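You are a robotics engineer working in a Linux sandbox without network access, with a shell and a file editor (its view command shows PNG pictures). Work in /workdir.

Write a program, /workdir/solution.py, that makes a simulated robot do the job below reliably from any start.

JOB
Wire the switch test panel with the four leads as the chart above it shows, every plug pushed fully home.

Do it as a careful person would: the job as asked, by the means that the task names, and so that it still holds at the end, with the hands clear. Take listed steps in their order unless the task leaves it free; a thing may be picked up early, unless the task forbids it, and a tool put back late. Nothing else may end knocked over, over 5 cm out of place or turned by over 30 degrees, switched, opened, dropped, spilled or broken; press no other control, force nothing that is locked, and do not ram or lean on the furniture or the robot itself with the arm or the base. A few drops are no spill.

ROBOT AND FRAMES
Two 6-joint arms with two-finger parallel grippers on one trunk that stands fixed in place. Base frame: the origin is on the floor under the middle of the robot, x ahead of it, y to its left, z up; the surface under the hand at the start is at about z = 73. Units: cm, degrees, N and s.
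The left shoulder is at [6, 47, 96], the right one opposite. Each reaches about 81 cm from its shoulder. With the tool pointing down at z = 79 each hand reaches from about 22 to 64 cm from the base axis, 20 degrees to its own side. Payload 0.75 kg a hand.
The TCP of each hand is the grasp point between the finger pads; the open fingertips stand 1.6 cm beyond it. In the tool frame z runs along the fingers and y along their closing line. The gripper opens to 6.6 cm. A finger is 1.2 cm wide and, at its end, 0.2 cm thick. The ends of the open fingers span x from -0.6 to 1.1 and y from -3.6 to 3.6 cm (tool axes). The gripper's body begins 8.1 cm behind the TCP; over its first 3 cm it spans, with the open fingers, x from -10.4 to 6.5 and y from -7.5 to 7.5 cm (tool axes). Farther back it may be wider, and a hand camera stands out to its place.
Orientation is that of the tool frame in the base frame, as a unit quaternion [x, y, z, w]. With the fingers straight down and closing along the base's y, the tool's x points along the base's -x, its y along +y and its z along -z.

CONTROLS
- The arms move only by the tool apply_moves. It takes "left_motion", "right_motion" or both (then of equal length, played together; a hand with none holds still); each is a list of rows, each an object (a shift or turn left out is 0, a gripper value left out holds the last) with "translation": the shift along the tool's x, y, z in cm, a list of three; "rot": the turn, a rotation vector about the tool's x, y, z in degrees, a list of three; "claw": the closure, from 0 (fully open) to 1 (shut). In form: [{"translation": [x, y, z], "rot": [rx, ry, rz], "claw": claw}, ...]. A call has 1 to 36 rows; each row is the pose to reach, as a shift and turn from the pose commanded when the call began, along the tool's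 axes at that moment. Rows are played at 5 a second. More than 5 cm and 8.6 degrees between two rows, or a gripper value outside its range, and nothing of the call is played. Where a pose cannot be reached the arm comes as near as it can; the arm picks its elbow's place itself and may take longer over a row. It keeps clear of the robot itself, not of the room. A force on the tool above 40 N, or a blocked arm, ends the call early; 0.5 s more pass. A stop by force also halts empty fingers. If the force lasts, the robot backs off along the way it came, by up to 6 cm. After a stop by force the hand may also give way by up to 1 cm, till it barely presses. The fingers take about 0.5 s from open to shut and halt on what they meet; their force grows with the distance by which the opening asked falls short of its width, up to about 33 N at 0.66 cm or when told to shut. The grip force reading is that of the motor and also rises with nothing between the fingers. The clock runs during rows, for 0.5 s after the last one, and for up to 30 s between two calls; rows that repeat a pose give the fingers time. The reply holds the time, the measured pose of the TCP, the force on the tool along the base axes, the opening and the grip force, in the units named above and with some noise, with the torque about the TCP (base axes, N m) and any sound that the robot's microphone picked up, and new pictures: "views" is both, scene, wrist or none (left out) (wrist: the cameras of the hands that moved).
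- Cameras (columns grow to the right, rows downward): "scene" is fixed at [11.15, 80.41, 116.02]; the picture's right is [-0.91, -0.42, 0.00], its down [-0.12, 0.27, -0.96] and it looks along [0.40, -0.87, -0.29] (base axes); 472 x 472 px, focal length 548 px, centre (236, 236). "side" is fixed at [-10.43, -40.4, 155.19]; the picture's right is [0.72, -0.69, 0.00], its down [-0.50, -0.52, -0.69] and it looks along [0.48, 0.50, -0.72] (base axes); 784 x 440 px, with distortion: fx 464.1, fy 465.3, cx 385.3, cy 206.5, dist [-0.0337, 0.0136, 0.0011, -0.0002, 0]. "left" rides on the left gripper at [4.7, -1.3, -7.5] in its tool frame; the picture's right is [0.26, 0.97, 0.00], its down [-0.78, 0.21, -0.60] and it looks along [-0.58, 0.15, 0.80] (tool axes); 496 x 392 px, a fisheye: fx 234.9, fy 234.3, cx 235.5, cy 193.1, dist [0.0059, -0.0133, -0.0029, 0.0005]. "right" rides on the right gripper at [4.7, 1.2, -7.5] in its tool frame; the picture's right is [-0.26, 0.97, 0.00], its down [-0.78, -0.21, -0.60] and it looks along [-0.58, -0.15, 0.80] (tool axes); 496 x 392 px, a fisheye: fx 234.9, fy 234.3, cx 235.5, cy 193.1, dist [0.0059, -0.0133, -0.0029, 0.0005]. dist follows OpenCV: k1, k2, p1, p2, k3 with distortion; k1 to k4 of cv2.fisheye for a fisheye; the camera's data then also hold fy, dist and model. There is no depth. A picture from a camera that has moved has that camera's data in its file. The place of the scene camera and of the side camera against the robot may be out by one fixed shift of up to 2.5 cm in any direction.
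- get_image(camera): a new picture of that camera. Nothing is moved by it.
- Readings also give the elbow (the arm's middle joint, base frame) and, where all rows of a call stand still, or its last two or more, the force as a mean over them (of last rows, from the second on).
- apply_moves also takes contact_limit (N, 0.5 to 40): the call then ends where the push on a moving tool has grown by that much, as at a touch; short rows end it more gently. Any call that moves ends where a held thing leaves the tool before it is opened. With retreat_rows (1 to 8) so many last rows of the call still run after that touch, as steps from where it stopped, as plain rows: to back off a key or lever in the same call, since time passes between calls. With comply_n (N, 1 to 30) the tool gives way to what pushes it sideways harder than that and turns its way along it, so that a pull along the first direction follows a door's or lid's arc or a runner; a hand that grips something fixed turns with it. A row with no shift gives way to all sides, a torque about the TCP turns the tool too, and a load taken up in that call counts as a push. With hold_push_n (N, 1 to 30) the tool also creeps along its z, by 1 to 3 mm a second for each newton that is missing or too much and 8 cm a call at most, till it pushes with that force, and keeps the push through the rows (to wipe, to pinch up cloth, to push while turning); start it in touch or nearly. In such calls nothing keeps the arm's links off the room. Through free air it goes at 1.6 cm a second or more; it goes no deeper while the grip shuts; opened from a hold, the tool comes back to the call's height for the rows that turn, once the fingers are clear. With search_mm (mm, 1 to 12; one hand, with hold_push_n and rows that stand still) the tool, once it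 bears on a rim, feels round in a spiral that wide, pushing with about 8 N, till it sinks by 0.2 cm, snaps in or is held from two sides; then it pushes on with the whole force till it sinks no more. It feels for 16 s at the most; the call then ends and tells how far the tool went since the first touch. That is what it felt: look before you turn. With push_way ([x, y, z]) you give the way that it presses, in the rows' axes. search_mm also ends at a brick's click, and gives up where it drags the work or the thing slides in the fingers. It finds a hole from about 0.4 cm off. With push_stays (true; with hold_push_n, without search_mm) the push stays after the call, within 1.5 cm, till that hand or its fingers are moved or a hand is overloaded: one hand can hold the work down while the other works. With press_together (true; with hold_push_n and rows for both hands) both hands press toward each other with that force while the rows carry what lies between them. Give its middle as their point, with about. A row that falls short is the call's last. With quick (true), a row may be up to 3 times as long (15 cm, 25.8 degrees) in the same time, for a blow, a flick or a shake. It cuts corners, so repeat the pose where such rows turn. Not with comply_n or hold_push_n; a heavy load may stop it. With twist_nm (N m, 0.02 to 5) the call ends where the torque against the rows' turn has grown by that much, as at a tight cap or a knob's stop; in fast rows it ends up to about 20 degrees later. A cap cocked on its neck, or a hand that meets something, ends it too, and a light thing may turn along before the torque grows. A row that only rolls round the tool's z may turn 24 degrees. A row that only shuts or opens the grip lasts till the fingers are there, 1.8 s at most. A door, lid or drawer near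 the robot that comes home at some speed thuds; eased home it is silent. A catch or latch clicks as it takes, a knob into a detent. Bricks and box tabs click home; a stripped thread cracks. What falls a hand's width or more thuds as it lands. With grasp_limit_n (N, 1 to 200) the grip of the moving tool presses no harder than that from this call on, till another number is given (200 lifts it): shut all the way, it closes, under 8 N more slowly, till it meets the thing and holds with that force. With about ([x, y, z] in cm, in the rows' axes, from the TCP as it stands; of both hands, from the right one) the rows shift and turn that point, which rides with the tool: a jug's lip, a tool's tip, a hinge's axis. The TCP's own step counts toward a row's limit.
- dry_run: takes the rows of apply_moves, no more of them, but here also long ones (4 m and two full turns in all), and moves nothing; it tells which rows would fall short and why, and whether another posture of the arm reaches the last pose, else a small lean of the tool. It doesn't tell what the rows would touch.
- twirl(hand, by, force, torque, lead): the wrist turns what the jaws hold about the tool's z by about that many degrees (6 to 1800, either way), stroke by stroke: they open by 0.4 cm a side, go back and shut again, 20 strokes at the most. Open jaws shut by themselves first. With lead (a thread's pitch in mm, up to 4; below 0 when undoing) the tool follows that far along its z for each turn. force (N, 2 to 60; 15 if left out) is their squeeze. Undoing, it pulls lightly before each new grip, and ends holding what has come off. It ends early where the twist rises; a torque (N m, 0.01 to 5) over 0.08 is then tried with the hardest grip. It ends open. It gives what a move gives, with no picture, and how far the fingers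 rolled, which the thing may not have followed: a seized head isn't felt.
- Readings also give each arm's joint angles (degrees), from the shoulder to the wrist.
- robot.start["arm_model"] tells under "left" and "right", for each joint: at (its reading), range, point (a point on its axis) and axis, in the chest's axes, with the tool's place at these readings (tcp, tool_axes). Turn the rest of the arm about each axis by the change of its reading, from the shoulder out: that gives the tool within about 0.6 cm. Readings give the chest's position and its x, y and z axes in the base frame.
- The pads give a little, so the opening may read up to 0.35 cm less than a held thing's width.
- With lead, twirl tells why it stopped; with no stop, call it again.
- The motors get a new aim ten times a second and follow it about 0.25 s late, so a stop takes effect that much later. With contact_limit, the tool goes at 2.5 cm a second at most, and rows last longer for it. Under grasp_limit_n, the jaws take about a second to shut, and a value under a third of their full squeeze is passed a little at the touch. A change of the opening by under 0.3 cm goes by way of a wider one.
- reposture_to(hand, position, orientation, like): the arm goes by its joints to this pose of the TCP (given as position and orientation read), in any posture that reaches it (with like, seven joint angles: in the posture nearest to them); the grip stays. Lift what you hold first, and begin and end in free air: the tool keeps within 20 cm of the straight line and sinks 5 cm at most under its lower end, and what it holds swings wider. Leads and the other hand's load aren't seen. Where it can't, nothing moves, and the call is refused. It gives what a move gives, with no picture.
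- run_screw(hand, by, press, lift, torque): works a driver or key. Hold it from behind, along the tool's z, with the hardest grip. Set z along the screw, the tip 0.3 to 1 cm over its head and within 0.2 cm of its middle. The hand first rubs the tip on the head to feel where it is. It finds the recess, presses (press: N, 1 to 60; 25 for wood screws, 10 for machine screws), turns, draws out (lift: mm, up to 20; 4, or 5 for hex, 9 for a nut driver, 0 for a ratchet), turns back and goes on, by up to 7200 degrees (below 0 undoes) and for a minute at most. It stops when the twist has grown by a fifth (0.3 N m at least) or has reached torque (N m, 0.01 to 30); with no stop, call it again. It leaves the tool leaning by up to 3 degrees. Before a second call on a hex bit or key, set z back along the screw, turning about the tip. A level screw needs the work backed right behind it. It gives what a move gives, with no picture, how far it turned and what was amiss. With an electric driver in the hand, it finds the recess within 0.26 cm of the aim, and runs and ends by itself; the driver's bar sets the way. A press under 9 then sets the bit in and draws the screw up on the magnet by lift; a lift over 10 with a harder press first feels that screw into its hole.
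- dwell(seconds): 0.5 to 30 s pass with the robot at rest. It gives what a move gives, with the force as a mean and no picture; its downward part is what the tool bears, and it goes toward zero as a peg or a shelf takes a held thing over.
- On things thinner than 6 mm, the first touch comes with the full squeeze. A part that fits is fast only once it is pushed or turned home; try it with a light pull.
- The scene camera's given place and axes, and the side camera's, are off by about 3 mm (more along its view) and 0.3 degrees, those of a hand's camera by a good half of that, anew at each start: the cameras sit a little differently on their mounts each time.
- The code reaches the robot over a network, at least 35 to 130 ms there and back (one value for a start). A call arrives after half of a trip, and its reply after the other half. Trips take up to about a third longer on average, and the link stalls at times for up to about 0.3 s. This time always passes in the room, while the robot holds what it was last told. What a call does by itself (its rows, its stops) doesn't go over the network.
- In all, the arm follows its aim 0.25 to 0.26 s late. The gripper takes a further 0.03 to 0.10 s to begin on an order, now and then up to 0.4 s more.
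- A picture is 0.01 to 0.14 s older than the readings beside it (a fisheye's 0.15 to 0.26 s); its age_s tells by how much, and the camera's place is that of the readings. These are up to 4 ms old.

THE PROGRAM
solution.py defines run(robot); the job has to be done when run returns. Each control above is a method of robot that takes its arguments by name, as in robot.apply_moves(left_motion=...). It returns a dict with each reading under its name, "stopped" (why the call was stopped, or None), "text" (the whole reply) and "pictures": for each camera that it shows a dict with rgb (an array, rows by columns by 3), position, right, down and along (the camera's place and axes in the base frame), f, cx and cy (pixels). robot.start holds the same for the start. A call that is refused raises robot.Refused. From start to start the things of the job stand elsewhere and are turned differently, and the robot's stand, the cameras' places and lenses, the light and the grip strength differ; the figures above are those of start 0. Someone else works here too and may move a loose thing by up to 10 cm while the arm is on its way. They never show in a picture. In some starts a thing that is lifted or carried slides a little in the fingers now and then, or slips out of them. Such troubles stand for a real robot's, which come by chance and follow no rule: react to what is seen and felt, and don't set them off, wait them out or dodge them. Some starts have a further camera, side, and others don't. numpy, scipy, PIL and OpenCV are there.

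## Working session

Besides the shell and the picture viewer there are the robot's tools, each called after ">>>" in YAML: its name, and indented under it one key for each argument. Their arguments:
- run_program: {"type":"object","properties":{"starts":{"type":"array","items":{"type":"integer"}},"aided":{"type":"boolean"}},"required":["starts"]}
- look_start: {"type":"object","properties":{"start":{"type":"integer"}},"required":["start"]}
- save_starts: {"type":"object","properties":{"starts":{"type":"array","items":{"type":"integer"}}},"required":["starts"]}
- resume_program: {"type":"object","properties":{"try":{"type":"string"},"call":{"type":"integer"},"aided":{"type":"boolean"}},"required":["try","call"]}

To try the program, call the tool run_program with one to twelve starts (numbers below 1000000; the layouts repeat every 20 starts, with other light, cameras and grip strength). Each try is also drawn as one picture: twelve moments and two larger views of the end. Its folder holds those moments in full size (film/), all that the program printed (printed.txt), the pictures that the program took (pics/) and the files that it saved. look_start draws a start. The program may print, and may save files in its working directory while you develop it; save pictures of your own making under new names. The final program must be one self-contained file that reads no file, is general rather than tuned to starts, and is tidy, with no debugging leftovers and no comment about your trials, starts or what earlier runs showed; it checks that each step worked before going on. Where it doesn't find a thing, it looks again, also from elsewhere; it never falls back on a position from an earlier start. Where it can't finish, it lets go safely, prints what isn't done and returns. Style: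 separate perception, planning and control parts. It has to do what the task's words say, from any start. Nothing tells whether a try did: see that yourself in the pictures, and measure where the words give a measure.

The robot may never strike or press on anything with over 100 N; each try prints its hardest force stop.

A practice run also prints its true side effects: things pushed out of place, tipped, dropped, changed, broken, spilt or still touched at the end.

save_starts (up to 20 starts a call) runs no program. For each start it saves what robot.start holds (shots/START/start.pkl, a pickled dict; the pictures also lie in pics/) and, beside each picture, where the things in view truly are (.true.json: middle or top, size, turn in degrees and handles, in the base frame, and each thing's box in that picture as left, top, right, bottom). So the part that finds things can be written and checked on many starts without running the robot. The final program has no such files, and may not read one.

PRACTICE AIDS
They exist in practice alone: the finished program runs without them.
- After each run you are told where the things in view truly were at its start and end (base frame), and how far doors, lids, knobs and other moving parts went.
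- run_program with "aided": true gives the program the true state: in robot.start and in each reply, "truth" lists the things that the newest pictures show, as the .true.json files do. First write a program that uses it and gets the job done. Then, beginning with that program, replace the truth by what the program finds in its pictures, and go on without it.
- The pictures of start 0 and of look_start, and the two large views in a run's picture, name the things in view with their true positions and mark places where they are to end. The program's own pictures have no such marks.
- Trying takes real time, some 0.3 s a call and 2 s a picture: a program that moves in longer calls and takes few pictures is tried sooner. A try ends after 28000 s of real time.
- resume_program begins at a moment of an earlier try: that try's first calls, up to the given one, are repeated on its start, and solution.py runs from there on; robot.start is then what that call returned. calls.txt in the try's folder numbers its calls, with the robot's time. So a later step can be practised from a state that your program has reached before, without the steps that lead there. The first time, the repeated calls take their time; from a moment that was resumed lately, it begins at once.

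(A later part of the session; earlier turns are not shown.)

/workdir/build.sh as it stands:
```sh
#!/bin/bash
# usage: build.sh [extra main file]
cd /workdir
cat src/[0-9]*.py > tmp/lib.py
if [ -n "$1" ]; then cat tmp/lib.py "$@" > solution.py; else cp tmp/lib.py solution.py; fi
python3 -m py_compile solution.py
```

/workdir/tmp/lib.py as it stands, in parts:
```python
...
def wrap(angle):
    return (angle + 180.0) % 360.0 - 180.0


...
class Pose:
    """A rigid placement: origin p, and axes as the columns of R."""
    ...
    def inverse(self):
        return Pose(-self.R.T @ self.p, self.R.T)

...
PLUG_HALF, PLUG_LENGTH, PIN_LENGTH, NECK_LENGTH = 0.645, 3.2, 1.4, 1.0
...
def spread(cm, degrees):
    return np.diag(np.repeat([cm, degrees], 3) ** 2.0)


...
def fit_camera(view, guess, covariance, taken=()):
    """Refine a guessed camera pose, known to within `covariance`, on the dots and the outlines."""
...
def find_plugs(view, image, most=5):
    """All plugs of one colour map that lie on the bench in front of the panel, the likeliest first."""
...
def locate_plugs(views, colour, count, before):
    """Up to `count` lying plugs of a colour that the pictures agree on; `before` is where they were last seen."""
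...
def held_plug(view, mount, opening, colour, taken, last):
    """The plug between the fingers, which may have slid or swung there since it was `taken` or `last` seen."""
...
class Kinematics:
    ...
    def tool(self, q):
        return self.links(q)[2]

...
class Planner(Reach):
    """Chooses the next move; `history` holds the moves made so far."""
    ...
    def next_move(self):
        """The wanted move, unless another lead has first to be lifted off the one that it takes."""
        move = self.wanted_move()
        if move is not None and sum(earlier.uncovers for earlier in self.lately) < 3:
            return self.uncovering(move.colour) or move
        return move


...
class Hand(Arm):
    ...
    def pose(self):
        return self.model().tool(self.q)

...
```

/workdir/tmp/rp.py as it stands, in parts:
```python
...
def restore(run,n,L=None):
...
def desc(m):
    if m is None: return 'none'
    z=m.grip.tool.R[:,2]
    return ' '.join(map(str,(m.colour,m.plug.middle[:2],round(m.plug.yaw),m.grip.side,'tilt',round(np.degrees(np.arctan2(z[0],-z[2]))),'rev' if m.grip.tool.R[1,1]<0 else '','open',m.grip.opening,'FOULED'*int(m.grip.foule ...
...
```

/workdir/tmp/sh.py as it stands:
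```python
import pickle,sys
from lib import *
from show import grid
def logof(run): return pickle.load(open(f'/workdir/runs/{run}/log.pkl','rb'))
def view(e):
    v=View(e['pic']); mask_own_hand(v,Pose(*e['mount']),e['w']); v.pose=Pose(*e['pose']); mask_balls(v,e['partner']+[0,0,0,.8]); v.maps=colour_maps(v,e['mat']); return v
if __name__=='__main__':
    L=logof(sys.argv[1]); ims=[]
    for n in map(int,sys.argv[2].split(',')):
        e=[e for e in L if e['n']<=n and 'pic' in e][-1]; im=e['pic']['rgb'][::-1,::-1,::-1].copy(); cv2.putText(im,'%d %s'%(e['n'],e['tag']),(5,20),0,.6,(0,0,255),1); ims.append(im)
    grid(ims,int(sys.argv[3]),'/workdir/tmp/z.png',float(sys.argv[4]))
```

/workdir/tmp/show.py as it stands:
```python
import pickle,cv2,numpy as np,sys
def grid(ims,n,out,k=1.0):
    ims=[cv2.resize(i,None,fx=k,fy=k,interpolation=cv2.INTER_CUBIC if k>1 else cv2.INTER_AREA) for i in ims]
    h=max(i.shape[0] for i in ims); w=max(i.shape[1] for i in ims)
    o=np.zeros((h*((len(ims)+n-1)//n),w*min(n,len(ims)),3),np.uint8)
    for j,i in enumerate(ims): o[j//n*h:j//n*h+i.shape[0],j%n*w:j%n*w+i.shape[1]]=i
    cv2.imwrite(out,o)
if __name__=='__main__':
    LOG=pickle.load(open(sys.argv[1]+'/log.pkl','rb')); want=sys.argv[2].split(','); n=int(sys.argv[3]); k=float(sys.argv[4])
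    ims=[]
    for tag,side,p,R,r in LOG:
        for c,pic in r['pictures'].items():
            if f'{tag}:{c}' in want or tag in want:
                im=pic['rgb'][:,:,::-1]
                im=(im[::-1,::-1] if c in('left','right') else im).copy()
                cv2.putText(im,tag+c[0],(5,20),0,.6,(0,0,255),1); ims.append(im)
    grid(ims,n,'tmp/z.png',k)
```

```bash
cd /workdir/tmp; cat rp.py; cat > eq.py <<'E'
import sys,importlib
sys.modules['lib']=importlib.import_module(sys.argv[1])
from rp import *
np.set_printoptions(precision=4,suppress=True,linewidth=200)
for run,ns in (('024_start203',(10,47,58,430)),('024_start218',(62,222,356)),('024_start201',(305,323))):
    L=logof(run)
    for n in ns:
        sc,models=restore(run,n,L); P=Planner(models,sc,[]); m=P.next_move()
        print(run,n,desc(m),round(m.cost,6),len(sc.crossings))
        print([np.round(p.middle,4).tolist() for p in locate_plugs(sc.views,m.colour,2,[])])
        v=sc.views[0]; f=fit_camera(v,v.pose,spread(.3,.7)); print(f.pose.p,f.score)
    for e in [e for e in L if e.get('hold') is not None and 'pic' in e][:40:5]:
        v=view(e); mount=Pose(*e['mount']); tool=v.pose@mount.inverse()
        print(held_plug(v,mount,e['w'],e['colour'],tool@Pose(*e['taken'])@Pose([.7,0,.3]),tool@Pose(*e['hold'])).pose.p)
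E
(python3 eq.py lib_prewrap > eq_a.txt 2>&1 & python3 eq.py lib > eq_b.txt 2>&1; wait); diff eq_a.txt eq_b.txt && echo same; head -12 eq_b.txt; wc -l eq_b.txt
```

```text
from sh import *
import time
np.set_printoptions(precision=2,suppress=True,linewidth=200)
def restore(run,n,L=None):
    L=L or logof(run); e=[e for e in L[:n] if 'scene' in e][-1]; s=e['scene']
    sc=Scene(); sc.wiring=s['wiring']; sc.filled=set(s['filled']); sc.served=set(s['filled'])
    sc.loose={c:[Sighting(Pose(p,R),cov,score) for p,R,cov,score in ps] for c,ps in s['loose'].items()}
    sc.views=[view(x) for x in [x for x in L[:e['n']] if 'pic' in x][-s['nviews']:]]
    sc.crossings=[c for c in locate_crossings(sc.views) if sc.passes(c[0],c[2]) and sc.passes(c[1],c[2])]
    st=pickle.load(open('/workdir/shots/0/start.pkl','rb'))
    models={side:Kinematics(st['arm_model'][side],np.array(st['chest position'])).placed(Pose(m[0],m[1]),m[2],Pose(m[3],m[4])) for side,m in s['models'].items()}
    return sc,models
def desc(m):
    if m is None: return 'none'
    z=m.grip.tool.R[:,2]
    return ' '.join(map(str,(m.colour,m.plug.middle[:2],round(m.plug.yaw),m.grip.side,'tilt',round(np.degrees(np.arctan2(z[0],-z[2]))),'rev' if m.grip.tool.R[1,1]<0 else '','open',m.grip.opening,'FOULED'*int(m.grip.fouled),'CABLE'*m.grip.by_cable,'UNCOVER'*m.uncovers,'cost %.1f'%m.cost,'->',m.socket if m.spot is None else (m.spot.out(PLUG_MIDDLE)[:2],round(yaw_of(m.spot.R[:,0]))))))
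if __name__=='__main__':
    for a in sys.argv[1:]:
        run,n=a.split(':'); sc,models=restore(run,int(n)); P=Planner(models,sc,[])
        print(a,sorted(sc.filled))
        for c,ps in sc.loose.items():
            for p in ps:
                gs=P.grips(c,p,CARRYING_GRIPS)
                print('  ',c,p.middle,round(p.yaw),' '.join(dict.fromkeys('%s%d%s%s'%(g.side[0],round(np.degrees(np.arctan2(g.tool.R[0,2],-g.tool.R[2,2]))),'/%.1f'%g.opening if g.opening<3 else '','F'*int(g.fouled)) for g in gs)),'spots',np.isfinite(P.spot_costs(c,p)).sum())
        t=time.time(); print('  ',desc(P.next_move()),round(time.time()-t,1))
same
024_start203 10 blue [-13.3718 -20.8344] 20 right tilt 40  open 3.2    cost 2.5 -> (array([-20.5, -16. ]), 60) 2.529595 1
[[-11.1465, -27.2322, 0.8669], [-13.3718, -20.8344, 0.7368]]
[-27.3241 -22.4126  29.1999] 62.4
024_start203 47 red [-16.0532  -1.8558] 11 left tilt -20 rev open 3.2   UNCOVER cost 6.7 -> (array([-13.,  10.]), 0) 6.662993 1
[[-14.9086, -8.6374, 0.6493], [-16.0568, -1.8568, 0.6669]]
[-31.1493  -8.4721  26.24  ] 52.4
024_start203 58 black [-2.8084  0.3182] 37 right tilt 46  open 3.2    cost 9.1 -> (array([-14.5, -24. ]), -80) 9.108538 0
[[-6.8947, 5.7849, 0.4861], [-2.8084, 0.3182, 0.5964]]
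[-31.0103   7.8898  25.928 ] 58.2
024_start203 430 blue [-5.2795 -4.6398] 4 left tilt 30  open 2.5  CABLE  cost 9.8 -> (array([-10.,   2.]), 20) 9.781634 5
[[-5.2795, -4.6398, 0.6428]]
[-30.7363  -7.8993  26.2195] 47.5
51 eq_b.txt
```

```bash
cd /workdir; ./build.sh; rm -rf tmp/src_v8; cp -r src tmp/src_v8; cp solution.py tmp/solution_v8.py; tail -12 solution.py
```

```text
                + [f"the plug in socket {socket + 1} from the left may not be fully home" for socket in scene.proud])


def run(robot):
    job = Job(robot)
    try:
        job.do()
    except SETBACKS as setback:
        print(f"Stopped: {setback}.")
    job.clear_hands()
    unfinished = job.unfinished()
    print("Not done: " + "; ".join(unfinished) if unfinished else "All four leads are plugged in as the chart shows.")
```

>>> run_program:
  starts: [302,306,307,309,310,311,312,313,315,317,300,303]

```text
start 302: the program ran to its end; ended at 1280 s after 678 calls; force stops 0; side effects: none; picture: runs/025_start302/film.png
truly, at the start (base frame, cm): red test lead middle [36.4, -10.6, 73.3]; red plug middle [45.6, -4.9, 73.6], turned -77.0 degrees; red plug middle [47.2, -11.6, 73.6], turned -77.0 degrees; yellow test lead middle [27.1, 26.8, 73.3]; yellow plug middle [37.8, 26.2, 73.6], turned -111.0 degrees; yellow plug middle [35.3, 19.9, 73.6], turned -111.0 degrees; blue test lead middle [30.6, -15.4, 73.4]; blue plug middle [40.8, -18.8, 73.7], turned -124.0 degrees; blue plug middle [37.0, -24.0, 73.6], turned -126.0 degrees; black test lead middle [34.6, 0.5, 73.3]; black plug middle [42.7, 7.5, 73.6], turned -67.0 degrees; black plug middle [45.3, 1.2, 73.6], turned -67.0 degrees
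truly, at the end (base frame, cm): red test lead middle [38.9, 21.7, 76.2]; red plug middle [48.6, 27.0, 78.0], turned 88.0 degrees; red plug middle [48.6, 17.5, 78.0], turned -90.0 degrees; yellow test lead middle [39.1, 4.7, 76.0]; yellow plug middle [48.6, 12.0, 78.0], turned -90.0 degrees; yellow plug middle [48.6, -2.5, 78.0], turned -90.0 degrees; blue test lead middle [39.0, -0.7, 76.2]; blue plug middle [48.6, 6.5, 78.0], turned -90.0 degrees; blue plug middle [48.6, -8.0, 78.0], turned -90.0 degrees; black test lead middle [38.8, -18.3, 75.9]; black plug middle [48.6, -13.5, 78.0], turned -90.0 degrees; black plug middle [48.6, -23.0, 78.0], turned -90.0 degrees; thumb nut middle [48.0, 60.0, 73.6], turned -90.0 degrees; thumb nut middle [54.5, 60.0, 73.6], turned -90.0 degrees
All four leads are plugged in as the chart shows.

start 306: the program ran to its end; ended at 1171 s after 607 calls; force stops 0; side effects: none; picture: runs/025_start306/film.png
truly, at the start (base frame, cm): red test lead middle [33.4, -6.4, 73.3]; red plug middle [44.1, -6.2, 73.6], turned -107.0 degrees; red plug middle [42.1, -12.7, 73.6], turned -107.0 degrees; yellow test lead middle [25.7, 32.6, 73.3]; yellow plug middle [36.2, 30.3, 73.6], turned -121.0 degrees; yellow plug middle [32.7, 24.5, 73.6], turned -121.0 degrees; blue test lead middle [27.0, -28.3, 73.3]; blue plug middle [35.5, -21.7, 73.6], turned -71.0 degrees; blue plug middle [37.8, -28.1, 73.6], turned -71.0 degrees; black test lead middle [25.6, 3.4, 73.3]; black plug middle [34.1, 10.1, 73.6], turned -70.0 degrees; black plug middle [36.4, 3.7, 73.6], turned -70.0 degrees
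truly, at the end (base frame, cm): red test lead middle [38.8, 22.3, 75.7]; red plug middle [48.6, 27.0, 78.0], turned -90.0 degrees; red plug middle [48.6, 17.5, 78.0], turned -90.0 degrees; yellow test lead middle [39.1, 4.8, 75.9]; yellow plug middle [48.6, 12.0, 78.0], turned -90.0 degrees; yellow plug middle [48.6, -2.5, 78.0], turned -91.0 degrees; blue test lead middle [39.0, -0.7, 76.2]; blue plug middle [48.6, 6.5, 78.0], turned -90.0 degrees; blue plug middle [48.6, -8.0, 78.0], turned -91.0 degrees; black test lead middle [38.7, -18.2, 76.1]; black plug middle [48.6, -13.5, 78.0], turned -90.0 degrees; black plug middle [48.6, -23.0, 78.0], turned -90.0 degrees; thumb nut middle [48.0, 60.0, 73.6], turned -90.0 degrees; thumb nut middle [54.5, 60.0, 73.6], turned -90.0 degrees
All four leads are plugged in as the chart shows.

start 307: the program ran to its end; ended at 1333 s after 676 calls; force stops 3, the hardest at 40 N; side effects: none; picture: runs/025_start307/film.png
truly, at the start (base frame, cm): red test lead middle [31.3, -5.8, 73.3]; red plug middle [42.0, -4.3, 73.6], turned -100.0 degrees; red plug middle [40.8, -11.0, 73.6], turned -100.0 degrees; yellow test lead middle [27.7, 17.2, 73.3]; yellow plug middle [35.5, 24.5, 73.6], turned -66.0 degrees; yellow plug middle [38.4, 18.3, 73.6], turned -65.0 degrees; blue test lead middle [35.8, -24.1, 73.3]; blue plug middle [45.1, -18.6, 73.6], turned -78.0 degrees; blue plug middle [46.5, -25.3, 73.6], turned -78.0 degrees; black test lead middle [42.4, 15.2, 73.3]; black plug middle [48.4, 24.2, 73.6], turned -52.0 degrees; black plug middle [52.6, 18.8, 73.6], turned -52.0 degrees
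truly, at the end (base frame, cm): red test lead middle [43.7, 22.2, 75.9]; red plug middle [53.6, 27.0, 78.0], turned -89.0 degrees; red plug middle [53.6, 17.5, 78.0], turned -90.0 degrees; yellow test lead middle [44.1, 4.8, 76.0]; yellow plug middle [53.6, 12.0, 78.0], turned -90.0 degrees; yellow plug middle [53.6, -2.5, 78.0], turned -90.0 degrees; blue test lead middle [44.3, -0.7, 75.6]; blue plug middle [53.6, 6.5, 78.0], turned -90.0 degrees; blue plug middle [53.6, -8.0, 78.0], turned -90.0 degrees; black test lead middle [43.6, -18.2, 76.8]; black plug middle [53.6, -23.0, 78.0], turned 90.0 degrees; black plug middle [53.6, -13.5, 78.0], turned 90.0 degrees; thumb nut middle [53.0, 60.0, 73.6], turned -90.0 degrees
Trying again: the right arm has no safe way for the blue plug.
All four leads are plugged in as the chart shows.

start 309: the program ran to its end; ended at 1364 s after 698 calls; force stops 0; side effects: none; picture: runs/025_start309/film.png
truly, at the start (base frame, cm): red test lead middle [29.4, -6.2, 73.3]; red plug middle [37.0, 1.4, 73.6], turned -63.0 degrees; red plug middle [40.1, -4.7, 73.6], turned -63.0 degrees; yellow test lead middle [41.6, 18.5, 73.4]; yellow plug middle [50.5, 24.7, 73.6], turned -74.0 degrees; yellow plug middle [52.3, 18.2, 73.6], turned -73.0 degrees; blue test lead middle [40.7, -31.6, 73.2]; blue plug middle [47.4, -23.1, 73.6], turned -56.0 degrees; blue plug middle [51.2, -28.8, 73.6], turned -56.0 degrees; black test lead middle [34.2, 13.3, 73.3]; black plug middle [45.1, 12.9, 73.7], turned -111.0 degrees; black plug middle [42.5, 6.6, 73.6], turned -111.0 degrees
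truly, at the end (base frame, cm): red test lead middle [47.3, 19.8, 76.2]; red plug middle [53.6, 17.5, 78.0], turned -90.0 degrees; red plug middle [53.6, 27.0, 78.0], turned -90.0 degrees; yellow test lead middle [44.1, 4.7, 76.0]; yellow plug middle [53.6, 12.0, 78.0], turned -90.0 degrees; yellow plug middle [53.6, -2.5, 78.0], turned -90.0 degrees; blue test lead middle [44.0, -0.8, 76.2]; blue plug middle [53.6, 6.5, 78.0], turned -90.0 degrees; blue plug middle [53.6, -8.0, 78.0], turned -90.0 degrees; black test lead middle [43.9, -18.0, 75.6]; black plug middle [53.6, -13.5, 78.0], turned -90.0 degrees; black plug middle [53.6, -23.0, 78.0], turned -90.0 degrees; thumb nut middle [53.0, 60.0, 73.6], turned -90.0 degrees
Trying again: the right arm has no safe way for the black plug.
All four leads are plugged in as the chart shows.

start 310: the program ran to its end; ended at 1238 s after 667 calls; force stops 1, the hardest at 40 N; side effects: none; picture: runs/025_start310/film.png
truly, at the start (base frame, cm): red test lead middle [25.0, 9.1, 73.4]; red plug middle [35.3, 12.2, 73.7], turned -91.0 degrees; red plug middle [35.2, 5.3, 73.6], turned -91.0 degrees; yellow test lead middle [30.4, 41.0, 73.3]; yellow plug middle [41.2, 40.9, 73.6], turned -109.0 degrees; yellow plug middle [39.0, 34.5, 73.6], turned -109.0 degrees; blue test lead middle [31.1, -6.2, 73.3]; blue plug middle [41.8, -4.9, 73.6], turned -101.0 degrees; blue plug middle [40.5, -11.6, 73.6], turned -101.0 degrees; black test lead middle [32.8, 11.3, 73.3]; black plug middle [39.3, 19.9, 73.6], turned -55.0 degrees; black plug middle [43.1, 14.3, 73.6], turned -55.0 degrees; rubber stamp middle [30.0, -74.8, 93.9], turned 180.0 degrees; enamel mug middle [49.0, -81.8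, 94.0], turned 110.0 degrees; ink pad middle [17.0, -77.8, 90.8], turned -180.0 degrees
truly, at the end (base frame, cm): red test lead middle [38.8, 32.2, 75.8]; red plug middle [48.6, 37.0, 78.0], turned -90.0 degrees; red plug middle [48.6, 27.5, 78.0], turned -90.0 degrees; yellow test lead middle [39.1, 14.8, 76.0]; yellow plug middle [48.6, 22.0, 78.0], turned -90.0 degrees; yellow plug middle [48.6, 7.5, 78.0], turned -90.0 degrees; blue test lead middle [39.0, 9.2, 76.2]; blue plug middle [48.6, 16.5, 78.0], turned -90.0 degrees; blue plug middle [48.6, 2.0, 78.0], turned -90.0 degrees; black test lead middle [38.8, -8.2, 75.9]; black plug middle [48.6, -3.5, 78.0], turned -90.0 degrees; black plug middle [48.6, -13.0, 78.0], turned -90.0 degrees; rubber stamp middle [30.0, -74.8, 93.9], turned 180.0 degrees; ink pad middle [17.0, -77.8, 90.8], turned -180.0 degrees
All four leads are plugged in as the chart shows.

start 311: the program ran to its end; ended at 1157 s after 616 calls; force stops 2, the hardest at 40 N; side effects: none; picture: runs/025_start311/film.png
truly, at the start (base frame, cm): red test lead middle [38.7, -12.9, 73.3]; red plug middle [48.5, -8.4, 73.6], turned -84.0 degrees; red plug middle [49.2, -15.2, 73.6], turned -84.0 degrees; yellow test lead middle [37.0, 31.1, 73.3]; yellow plug middle [47.7, 32.2, 73.6], turned -103.0 degrees; yellow plug middle [46.2, 25.5, 73.6], turned -103.0 degrees; blue test lead middle [26.2, -16.9, 73.3]; blue plug middle [36.5, -13.6, 73.7], turned -91.0 degrees; blue plug middle [36.4, -20.4, 73.6], turned -91.0 degrees; black test lead middle [33.0, 16.2, 73.3]; black plug middle [43.7, 16.9, 73.6], turned -105.0 degrees; black plug middle [42.0, 10.3, 73.6], turned -104.0 degrees
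truly, at the end (base frame, cm): red test lead middle [48.2, 19.3, 75.9]; red plug middle [53.6, 17.5, 78.0], turned -90.0 degrees; red plug middle [53.6, 27.0, 78.0], turned -90.0 degrees; yellow test lead middle [44.0, 4.8, 76.0]; yellow plug middle [53.6, 12.0, 78.0], turned -89.0 degrees; yellow plug middle [53.6, -2.5, 78.0], turned -91.0 degrees; blue test lead middle [44.0, -0.7, 76.2]; blue plug middle [53.6, 6.5, 78.0], turned -89.0 degrees; blue plug middle [53.6, -8.0, 78.0], turned -91.0 degrees; black test lead middle [43.7, -18.1, 75.9]; black plug middle [53.6, -13.5, 78.0], turned -90.0 degrees; black plug middle [53.6, -23.0, 78.0], turned -90.0 degrees; thumb nut middle [53.0, 60.0, 73.6], turned -90.0 degrees
All four leads are plugged in as the chart shows.

start 312: the program ran to its end; ended at 1074 s after 615 calls; force stops 0; side effects: none; picture: runs/025_start312/film.png
truly, at the start (base frame, cm): red test lead middle [32.0, -13.9, 73.3]; red plug middle [40.5, -7.4, 73.6], turned -70.0 degrees; red plug middle [42.7, -13.7, 73.6], turned -70.0 degrees; yellow test lead middle [34.2, 29.5, 73.3]; yellow plug middle [45.0, 29.3, 73.6], turned -110.0 degrees; yellow plug middle [42.7, 22.9, 73.6], turned -110.0 degrees; blue test lead middle [30.6, -20.7, 73.4]; blue plug middle [41.3, -22.3, 73.7], turned -116.0 degrees; blue plug middle [38.3, -28.1, 73.6], turned -116.0 degrees; black test lead middle [29.1, 7.3, 73.3]; black plug middle [38.0, 13.3, 73.6], turned -74.0 degrees; black plug middle [39.9, 6.8, 73.6], turned -74.0 degrees
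truly, at the end (base frame, cm): red test lead middle [38.7, 22.5, 76.6]; red plug middle [48.6, 17.5, 78.0], turned 91.0 degrees; red plug middle [48.6, 27.0, 78.0], turned 90.0 degrees; yellow test lead middle [39.1, 4.7, 76.0]; yellow plug middle [48.6, 12.0, 78.0], turned -90.0 degrees; yellow plug middle [48.6, -2.5, 78.0], turned -90.0 degrees; blue test lead middle [39.0, -0.7, 76.1]; blue plug middle [48.6, 6.5, 78.0], turned -89.0 degrees; blue plug middle [48.6, -8.0, 78.0], turned -91.0 degrees; black test lead middle [38.8, -18.1, 75.9]; black plug middle [48.6, -13.5, 78.0], turned -90.0 degrees; black plug middle [48.6, -23.0, 78.0], turned -91.0 degrees; thumb nut middle [48.0, 60.0, 73.6], turned -90.0 degrees
All four leads are plugged in as the chart shows.

start 313: the program ran to its end; ended at 1149 s after 613 calls; force stops 3, the hardest at 40 N; side effects: none; picture: runs/025_start313/film.png
truly, at the start (base frame, cm): red test lead middle [29.5, -0.6, 73.3]; red plug middle [39.9, 2.1, 73.6], turned -93.0 degrees; red plug middle [39.6, -4.4, 73.6], turned -93.0 degrees; yellow test lead middle [35.4, 28.2, 73.3]; yellow plug middle [45.4, 24.3, 73.6], turned -130.0 degrees; yellow plug middle [41.0, 19.0, 73.6], turned -130.0 degrees; blue test lead middle [40.7, -9.5, 73.3]; blue plug middle [51.5, -9.2, 73.6], turned -107.0 degrees; blue plug middle [49.5, -15.7, 73.6], turned -107.0 degrees; black test lead middle [39.6, 10.1, 73.3]; black plug middle [48.0, 16.8, 73.6], turned -70.0 degrees; black plug middle [50.3, 10.5, 73.6], turned -70.0 degrees
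truly, at the end (base frame, cm): red test lead middle [43.8, 22.2, 76.0]; red plug middle [53.6, 27.0, 78.0], turned -90.0 degrees; red plug middle [53.6, 17.5, 78.0], turned -90.0 degrees; yellow test lead middle [44.0, 4.7, 76.1]; yellow plug middle [53.6, 11.9, 78.0], turned -89.0 degrees; yellow plug middle [53.6, -2.5, 78.0], turned -91.0 degrees; blue test lead middle [43.9, -0.8, 76.9]; blue plug middle [53.6, -8.0, 78.0], turned 89.0 degrees; blue plug middle [53.6, 6.4, 78.0], turned 91.0 degrees; black test lead middle [43.8, -18.1, 76.0]; black plug middle [53.6, -13.5, 78.0], turned -91.0 degrees; black plug middle [53.6, -23.0, 78.0], turned -90.0 degrees; thumb nut middle [53.0, 60.0, 73.6], turned -90.0 degrees
All four leads are plugged in as the chart shows.

start 315: the program ran to its end; ended at 1141 s after 624 calls; force stops 3, the hardest at 40 N; side effects: none; picture: runs/025_start315/film.png
truly, at the start (base frame, cm): red test lead middle [38.6, -7.8, 73.3]; red plug middle [47.1, -3.9, 73.6], turned -66.0 degrees; red plug middle [49.8, -10.2, 73.7], turned -67.0 degrees; yellow test lead middle [29.6, 29.8, 73.3]; yellow plug middle [40.0, 27.1, 73.6], turned -123.0 degrees; yellow plug middle [36.3, 21.4, 73.6], turned -123.0 degrees; blue test lead middle [24.8, -11.5, 73.3]; blue plug middle [35.0, -8.1, 73.7], turned -90.0 degrees; blue plug middle [35.0, -14.9, 73.6], turned -90.0 degrees; black test lead middle [30.8, 8.7, 73.3]; black plug middle [41.3, 10.7, 73.6], turned -98.0 degrees; black plug middle [40.4, 3.9, 73.6], turned -98.0 degrees
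truly, at the end (base frame, cm): red test lead middle [44.4, 24.7, 76.0]; red plug middle [53.6, 27.0, 78.0], turned -90.0 degrees; red plug middle [53.6, 17.5, 78.0], turned -89.0 degrees; yellow test lead middle [44.2, 4.8, 75.7]; yellow plug middle [53.6, 12.0, 78.0], turned -89.0 degrees; yellow plug middle [53.6, -2.5, 78.0], turned -91.0 degrees; blue test lead middle [44.1, -0.6, 75.8]; blue plug middle [53.6, 6.5, 78.0], turned -90.0 degrees; blue plug middle [53.6, -8.0, 78.0], turned -91.0 degrees; black test lead middle [43.8, -18.2, 75.9]; black plug middle [53.6, -13.5, 78.0], turned -91.0 degrees; black plug middle [53.6, -23.0, 78.0], turned -90.0 degrees; thumb nut middle [53.0, 60.0, 73.6], turned -90.0 degrees
All four leads are plugged in as the chart shows.

start 317: the program ran to its end; ended at 1222 s after 657 calls; force stops 1, the hardest at 40 N; side effects: none; picture: runs/025_start317/film.png
truly, at the start (base frame, cm): red test lead middle [35.4, -9.9, 73.3]; red plug middle [43.6, -2.9, 73.6], turned -68.0 degrees; red plug middle [46.2, -9.2, 73.6], turned -68.0 degrees; yellow test lead middle [27.6, 21.5, 73.3]; yellow plug middle [38.4, 22.0, 73.6], turned -106.0 degrees; yellow plug middle [36.5, 15.4, 73.6], turned -106.0 degrees; blue test lead middle [36.5, -23.2, 73.3]; blue plug middle [47.3, -22.3, 73.6], turned -104.0 degrees; blue plug middle [45.7, -29.0, 73.6], turned -104.0 degrees; black test lead middle [35.5, 7.1, 73.3]; black plug middle [44.2, 13.5, 73.6], turned -72.0 degrees; black plug middle [46.2, 7.0, 73.6], turned -72.0 degrees
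truly, at the end (base frame, cm): red test lead middle [38.8, 17.2, 75.9]; red plug middle [48.6, 22.0, 78.0], turned -90.0 degrees; red plug middle [48.6, 12.5, 78.0], turned -89.0 degrees; yellow test lead middle [39.1, -0.3, 76.0]; yellow plug middle [48.6, 7.0, 78.0], turned -89.0 degrees; yellow plug middle [48.6, -7.5, 78.0], turned -90.0 degrees; blue test lead middle [39.0, -6.0, 76.1]; blue plug middle [48.6, 1.5, 78.0], turned -89.0 degrees; blue plug middle [48.6, -13.0, 78.0], turned -90.0 degrees; black test lead middle [38.8, -22.9, 76.0]; black plug middle [48.6, -18.5, 78.0], turned -90.0 degrees; black plug middle [48.6, -28.0, 78.0], turned -90.0 degrees; thumb nut middle [48.0, 55.0, 73.6], turned -90.0 degrees; thumb nut middle [54.5, 55.0, 73.6], turned -90.0 degrees; contact bridge middle [52.5, 61.4, 73.5], turned -104.0 degrees
All four leads are plugged in as the chart shows.

start 300: the program ran to its end; ended at 1090 s after 630 calls; force stops 1, the hardest at 40 N; side effects: none; picture: runs/025_start300/film.png
truly, at the start (base frame, cm): red test lead middle [31.7, -7.8, 73.3]; red plug middle [42.5, -7.8, 73.6], turned -109.0 degrees; red plug middle [40.3, -14.3, 73.6], turned -109.0 degrees; yellow test lead middle [36.2, 24.8, 73.3]; yellow plug middle [44.8, 31.3, 73.6], turned -71.0 degrees; yellow plug middle [47.0, 24.9, 73.6], turned -71.0 degrees; blue test lead middle [32.5, -28.1, 73.3]; blue plug middle [40.9, -21.3, 73.6], turned -69.0 degrees; blue plug middle [43.3, -27.7, 73.6], turned -69.0 degrees; black test lead middle [24.2, -1.1, 73.3]; black plug middle [32.1, 6.1, 73.6], turned -65.0 degrees; black plug middle [35.0, 0.1, 73.6], turned -68.0 degrees
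truly, at the end (base frame, cm): red test lead middle [38.8, 22.1, 75.8]; red plug middle [48.6, 27.0, 78.0], turned -90.0 degrees; red plug middle [48.6, 17.5, 78.0], turned -89.0 degrees; yellow test lead middle [39.1, 5.6, 76.2]; yellow plug middle [48.6, 12.0, 78.0], turned -90.0 degrees; yellow plug middle [48.6, -2.5, 78.0], turned -91.0 degrees; blue test lead middle [39.0, -0.7, 76.0]; blue plug middle [48.6, 6.4, 78.0], turned -89.0 degrees; blue plug middle [48.6, -8.0, 78.0], turned -91.0 degrees; black test lead middle [38.7, -18.2, 76.0]; black plug middle [48.6, -13.5, 78.0], turned -90.0 degrees; black plug middle [48.6, -23.0, 78.0], turned -90.0 degrees; thumb nut middle [48.0, 60.0, 73.6], turned -90.0 degrees; thumb nut middle [54.5, 60.0, 73.6], turned -90.0 degrees
All four leads are plugged in as the chart shows.

start 303: the program ran to its end; ended at 1506 s after 725 calls; force stops 0; side effects: none; picture: runs/025_start303/film.png
truly, at the start (base frame, cm): red test lead middle [24.6, 0.0, 73.3]; red plug middle [34.1, 5.1, 73.6], turned -80.0 degrees; red plug middle [35.3, -1.6, 73.6], turned -80.0 degrees; yellow test lead middle [34.0, 24.4, 73.3]; yellow plug middle [40.4, 33.1, 73.6], turned -55.0 degrees; yellow plug middle [44.3, 27.6, 73.6], turned -55.0 degrees; blue test lead middle [28.4, -20.4, 73.3]; blue plug middle [36.9, -13.7, 73.6], turned -70.0 degrees; blue plug middle [39.2, -20.1, 73.6], turned -70.0 degrees; black test lead middle [35.9, 8.2, 73.3]; black plug middle [43.2, 12.9, 73.6], turned -53.0 degrees; black plug middle [47.2, 7.5, 73.6], turned -53.0 degrees
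truly, at the end (base frame, cm): red test lead middle [38.7, 27.3, 76.0]; red plug middle [48.6, 32.0, 78.0], turned -90.0 degrees; red plug middle [48.6, 22.5, 78.0], turned -90.0 degrees; yellow test lead middle [39.1, 10.0, 76.1]; yellow plug middle [48.6, 17.0, 78.0], turned -90.0 degrees; yellow plug middle [48.6, 2.5, 78.0], turned -90.0 degrees; blue test lead middle [39.1, 4.3, 75.9]; blue plug middle [48.6, 11.5, 78.0], turned -90.0 degrees; blue plug middle [48.6, -3.0, 78.0], turned -90.0 degrees; black test lead middle [40.6, -14.7, 75.8]; black plug middle [48.6, -18.0, 78.0], turned -90.0 degrees; black plug middle [48.6, -8.5, 78.0], turned -90.0 degrees; thumb nut middle [48.0, 65.0, 73.6], turned -90.0 degrees; rubber stamp middle [30.0, -79.8, 93.9], turned 180.0 degrees
Trying again: the red plug is no longer where it was.
Trying again: the red plug is no longer where it was.
Trying again: the red plug is no longer where it was.
Trying again: the right arm didn't get there (out of reach).
All four leads are plugged in as the chart shows.
```

View /workdir/runs/025_start303/film.png

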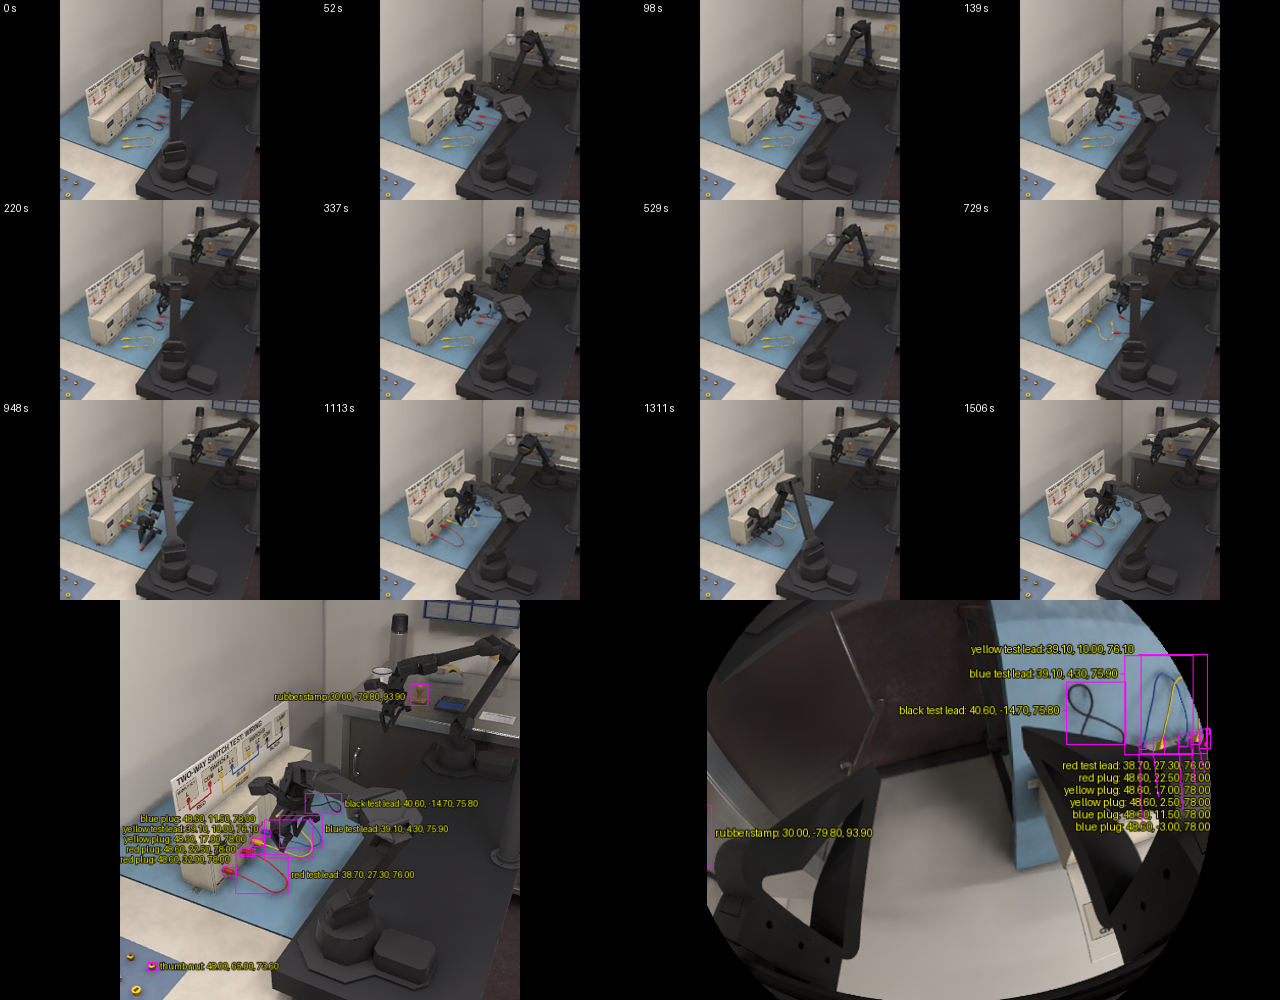

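```bash
cd /workdir/tmp; grep -E "^\[(2[7-9]|[345][0-9])\]" ../runs/024_start203/notes.txt | cut -c1-300; python3 - <<'E'
from rp import *
L=logof('024_start203')
for e in L[26:58]:
    t=[(x['centre'],round(x['yaw'])) for x in e.get('truth') or [] if x['name']=='red plug']
    if t and 'pic' in e: print(e['n'],e['tag'],e['side'],t)
E
python3 sh.py 024_start203 44,48 2 1.4
```

```text
[27] SCENE t=138 sim=81 6 views []  red:(-14.9,-8.6,0.7,10|0.90) (-16.1,-1.9,0.7,11|0.89) yellow:(-5.7,20.5,0.6,35|0.93) (-9.7,26.1,0.5,36|0.90) blue:(-11.1,-27.1,0.8,14|0.95) (-20.1,-15.8,0.8,53|0.92) black:(-6.9,5.8,0.5,37|0.85) (-2.7,0.3,0.6,37|0.73)
[27]    CROSS rd/bak(-17,-1)
[27] MOVE t=141 blue [-11.11 -27.13] 14 right tilt 40  open 3.2    cost 2.1 -> (array([-14.5, -30. ]), 0)
[28]    ! ["right hand out of reach, approached as far as the arm can: row 11 (row 11: the arm can't take that pose from this posture; short by 1.4 cm and 4.0 degrees)"]
[28]    short False [0. 0. 0. 0. 0. 0.]
[29]    plug [-11.17 -27.05   0.85] 13.5 0.9 0.96
[30]    plug [-11.1  -27.04   0.8 ] 13.1 0.9 0.96
[32]    plug [-11.07 -27.03   0.76] 12.6 0.88 0.9
[35]    inhand [0.11 0.   2.81] tip [-10.01 -28.61   5.11] true-mid [-0.15 -0.14 -0.04] (12, 90)
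[35]   took 1.19 [-0.04  0.04  1.13]
[36]    inhand [ 0.16 -0.    2.45] tip [-11.08 -30.72   5.59] true-mid [-0.12 -0.   -0.04] (0, 91)
[47] SCENE t=246 sim=137 6 views []  red:(-14.9,-8.6,0.7,10|0.90) (-16.1,-1.9,0.7,11|0.88) yellow:(-5.7,20.5,0.6,35|0.93) (-9.7,26.1,0.5,36|0.89) blue:(-20.1,-15.8,0.9,50|0.98) (-14.0,-30.1,0.7,5|0.96) black:(-6.9,5.8,0.5,36|0.88) (-2.7,0.4,0.6,36|0.69)
[47]    CROSS rd/bak(-17,-1)
[47] MOVE t=251 red [-16.05  -1.86] 11 left tilt -20 rev open 3.2   UNCOVER cost 6.7 -> (array([-13.,  10.]), 0)
[48] SETBACK the red plug is no longer where it was 
[58] SCENE t=309 sim=188 6 views []  red:(-14.9,-8.7,0.7,10|0.91) (-16.1,-1.9,0.7,11|0.88) yellow:(-5.7,20.5,0.6,35|0.93) (-9.7,26.1,0.6,35|0.89) blue:(-20.1,-15.8,0.8,50|0.98) (-14.0,-30.1,0.7,4|0.96) black:(-6.9,5.8,0.5,37|0.85) (-2.8,0.3,0.6,37|0.70)
[58] MOVE t=313 black [-2.81  0.32] 37 right tilt 46  open 3.2    cost 9.1 -> (array([-14.5, -24. ]), -80)
[59]    plug [-2.86  0.36  0.6 ] 36.8 0.8 0.79
29 take right [([34.1, 5.1, 73.6], -80), ([35.3, -1.6, 73.6], -80)]
30 take right [([34.1, 5.1, 73.6], -80), ([35.3, -1.6, 73.6], -80)]
32 take right [([34.1, 5.1, 73.6], -80), ([35.3, -1.6, 73.6], -80)]
35 take right [([34.1, 5.1, 73.6], -80), ([35.3, -1.6, 73.6], -80)]
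36 lay right [([34.1, 5.1, 73.6], -80), ([35.3, -1.6, 73.6], -80)]
40 survey right [([34.1, 5.1, 73.6], -80), ([35.3, -1.6, 73.6], -80)]
41 survey right [([34.1, 5.1, 73.6], -80), ([35.3, -1.6, 73.6], -80)]
42 survey right [([34.1, 5.1, 73.6], -80), ([35.3, -1.6, 73.6], -80)]
44 survey left [([34.1, 5.1, 73.6], -80), ([35.3, -1.6, 73.6], -80)]
45 survey left [([34.1, 5.1, 73.6], -80), ([35.3, -1.6, 73.6], -80)]
46 survey left [([34.1, 5.1, 73.6], -80), ([35.3, -1.6, 73.6], -80)]
48 take left [([34.1, 5.1, 73.6], -80), ([35.3, -1.6, 73.6], -80)]
51 survey left [([34.1, 5.1, 73.6], -80), ([35.3, -1.6, 73.6], -80)]
52 survey left [([34.1, 5.1, 73.6], -80), ([35.3, -1.6, 73.6], -80)]
53 survey left [([34.1, 5.1, 73.6], -80), ([35.3, -1.6, 73.6], -80)]
55 survey right [([34.1, 5.1, 73.6], -80), ([35.3, -1.6, 73.6], -80)]
56 survey right [([34.1, 5.1, 73.6], -80), ([35.3, -1.6, 73.6], -80)]
57 survey right [([34.1, 5.1, 73.6], -80), ([35.3, -1.6, 73.6], -80)]
```

View /workdir/tmp/z.png

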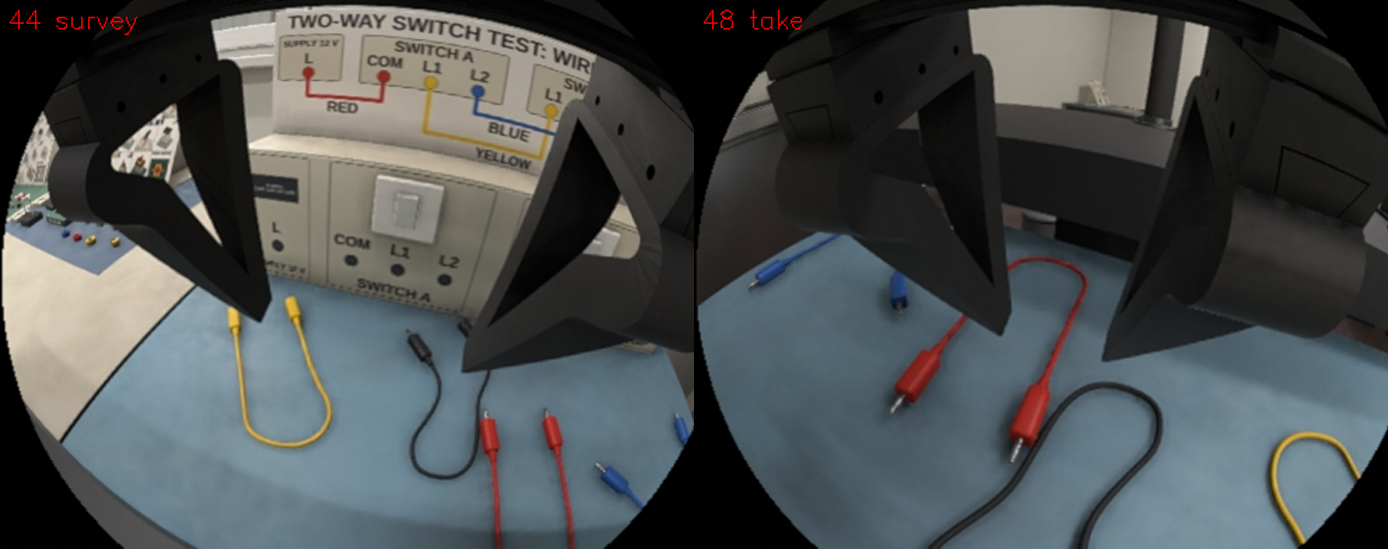

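```bash
cd /workdir/tmp; cat > rv.py <<'E'
from rp import *
import glob,re,os
# first look of every take: how far is the plug from where the camera pose puts it
rows=[]
for d in sorted(sum([glob.glob('/workdir/runs/%s_*'%r) for r in sys.argv[1:]],[])):
    run=os.path.basename(d); L=logof(run); lines=open(d+'/notes.txt').read().split('\n')
    for i,l in enumerate(lines):
        m=re.match(r'\[(\d+)\] MOVE t=\d+ (\w+) \[ *(\S+) +(\S+) *\] (\S+) (\w+) tilt (\S+) (rev)?',l)
        if not m or 'CABLE' in l: continue
        n=int(m.group(1)); e=next((e for e in L[n:] if 'pic' in e),None)
        if e is None or e['tag']!='take': continue
        nxt=[x for x in lines[i+1:i+9] if 'SETBACK' in x and ('no longer' in x or 'moved' in x)]
        if not (m.group(8) or nxt or e['fix'][2]<=4): continue
        v=view(e); mid=np.array([float(m.group(3)),float(m.group(4)),PLUG_HALF]); c=m.group(2)
        f=sorted(find_plugs(v,v.maps[c]),key=lambda s:np.linalg.norm(s.middle-mid))
        print(run,n,c,m.group(6),m.group(7),m.group(8),'fix',e['fix'][:2],round(e['fix'][2]),'off',f and (f[0].middle-mid,round(wrap(f[0].yaw-float(m.group(5)))),round(f[0].score,2)),nxt[0][6:60] if nxt else '',flush=True)
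E
python3 rv.py 018 023 024
```

```text
018_start45 204 red left 40 None fix (0, 0) 0 off (array([-0.23,  0.05, -0.04]), 3, 0.94) 
018_start55 414 blue left 40 None fix (0, 0) 0 off (array([-0.31, -0.3 ,  0.03]), -1, 0.96) 
018_start55 512 blue left 18 None fix (0, 0) 0 off (array([-0.24, -0.07,  0.07]), -3, 0.75) 
018_start58 40 red left 40 None fix (1, 0) -1 off (array([ 0.1 , -0.53,  0.1 ]), 0, 1.0) 
018_start59 366 red left 40 None fix (0, 0) 0 off (array([-0.1 , -0.1 , -0.04]), 1, 0.94) 
018_start69 120 black left -20 rev fix (2, 30) 22 off (array([-0.06, -0.02,  0.01]), 0, 0.89) 
018_start69 136 black right 40 None fix (2, 15) 8 off (array([-0.23,  0.46, -0.04]), 7, 0.76) SETBACK the black plug is no longer where it was 
018_start69 190 black right 40 None fix (3, 42) 23 off (array([-0.02,  1.48, -0.05]), -8, 0.72) SETBACK the black plug is no longer where it was 
018_start69 201 black right 40 None fix (4, 45) 27 off (array([-0.05,  1.44,  0.01]), -8, 0.71) SETBACK the black plug is no longer where it was 
018_start69 212 black right 46 None fix (3, 32) 20 off (array([-0.25,  0.49, -0.08]), 172, 0.76) SETBACK the black plug is no longer where it was 
018_start69 441 yellow left -20 rev fix (1, 33) 23 off (array([-0.04, -0.07,  0.18]), 0, 1.0) 
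018_start73 269 red left 40 None fix (0, 6) 3 off (array([-0.22,  0.02, -0.12]), 1, 0.94) 
018_start73 371 black left 0 None fix (0, 4) 1 off (array([-0.23, -0.08,  0.1 ]), 0, 0.75) 
018_start73 400 black left 33 None fix (0, 0) 0 off (array([-0.19, -0.32,  0.15]), 0, 0.95) 
023_start122 97 red left 18 None fix (0, 2) 0 off (array([ 0.05,  0.08, -0.16]), 0, 1.0) 
023_start127 143 blue right 40 None fix (0, 0) 0 off (array([-0.08, -0.07,  0.34]), -2, 0.94) 
023_start127 403 black right -40 rev fix (0, 0) 0 off (array([-0.03, -0.04,  0.13]), 0, 0.8) 
023_start127 529 red left 33 None fix (0, 6) 1 off (array([-0.23,  0.12, -0.15]), 1, 0.87) 
023_start131 82 yellow right -40 rev fix (2, 14) 12 off (array([-0.25,  0.08, -0.12]), 0, 0.98) 
023_start131 99 yellow left -20 rev fix (5, 46) 36 off (array([-0.13,  0.16,  0.23]), -1, 1.0) 
023_start131 116 yellow left 18 None fix (0, 0) 0 off (array([-0.22, -0.  ,  0.03]), 0, 1.0) 
023_start131 133 yellow right -40 rev fix (5, 44) 36 off (array([0.15, 0.04, 0.07]), 4, 0.97) 
023_start131 361 red left 33 None fix (0, 0) 0 off (array([-0.12, -0.11, -0.01]), 0, 0.99) 
023_start133 355 blue right 40 None fix (0, 11) -1 off (array([-0.11,  0.41, -0.02]), 2, 0.94) 
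023_start149 389 red left 0 None fix (0, 0) 0 off (array([-0.08, -0.49, -0.04]), -1, 1.0) 
023_start149 407 red left 40 None fix (0, 0) 0 off (array([-0.31, -0.31, -0.03]), -1, 1.0) 
023_start169 322 red left 0 None fix (0, 0) 0 off (array([-0.06, -0.33, -0.04]), 1, 1.0) 
023_start175 10 blue right 0 rev fix (0, 0) 0 off (array([ 0.12, -0.24,  0.07]), 0, 1.0) 
023_start175 121 black right 40 None fix (0, 0) 0 off (array([ 0.11, -0.01,  0.09]), 1, 0.95) 
024_start203 47 red left -20 rev fix (0, 0) 0 off (array([ 0.27, -0.81,  0.1 ]), -1, 1.0) ETBACK the red plug is no longer where it was 
024_start204 101 red left 40 None fix (0, 0) 0 off (array([ 0.34, -0.35,  0.21]), -1, 0.97) 
024_start204 137 red left 40 None fix (0, 0) 0 off (array([-0.01, -0.5 ,  0.15]), -1, 0.98) 
024_start205 224 red left 40 None fix (0, 7) 3 off (array([-0.36, -0.11,  0.14]), 1, 0.94) 
024_start208 312 yellow right 0 rev fix (1, 14) 5 off (array([-0.1 , -0.03, -0.02]), -2, 0.97) 
024_start208 330 yellow right 0 rev fix (1, 35) 21 off (array([-0.1 , -0.04,  0.24]), 1, 0.99) 
024_start208 347 yellow right 33 None fix (0, 0) 0 off (array([-0.27, -0.12,  0.16]), 0, 0.99) 
024_start216 230 red left 33 None fix (0, 8) 3 off (array([-0.22,  0.1 , -0.06]), 1, 0.94) 
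024_start218 160 red left -20 rev fix (2, 1) 3 off (array([-0.25,  0.04, -0.02]), 3, 0.88) 
024_start219 109 black right 40 None fix (0, 0) 0 off (array([0.05, 0.13, 0.15]), -1, 0.91) 
024_start219 400 red left 40 None fix (0, 3) 1 off (array([-0.17,  0.11, -0.16]), 1, 0.89) 
```

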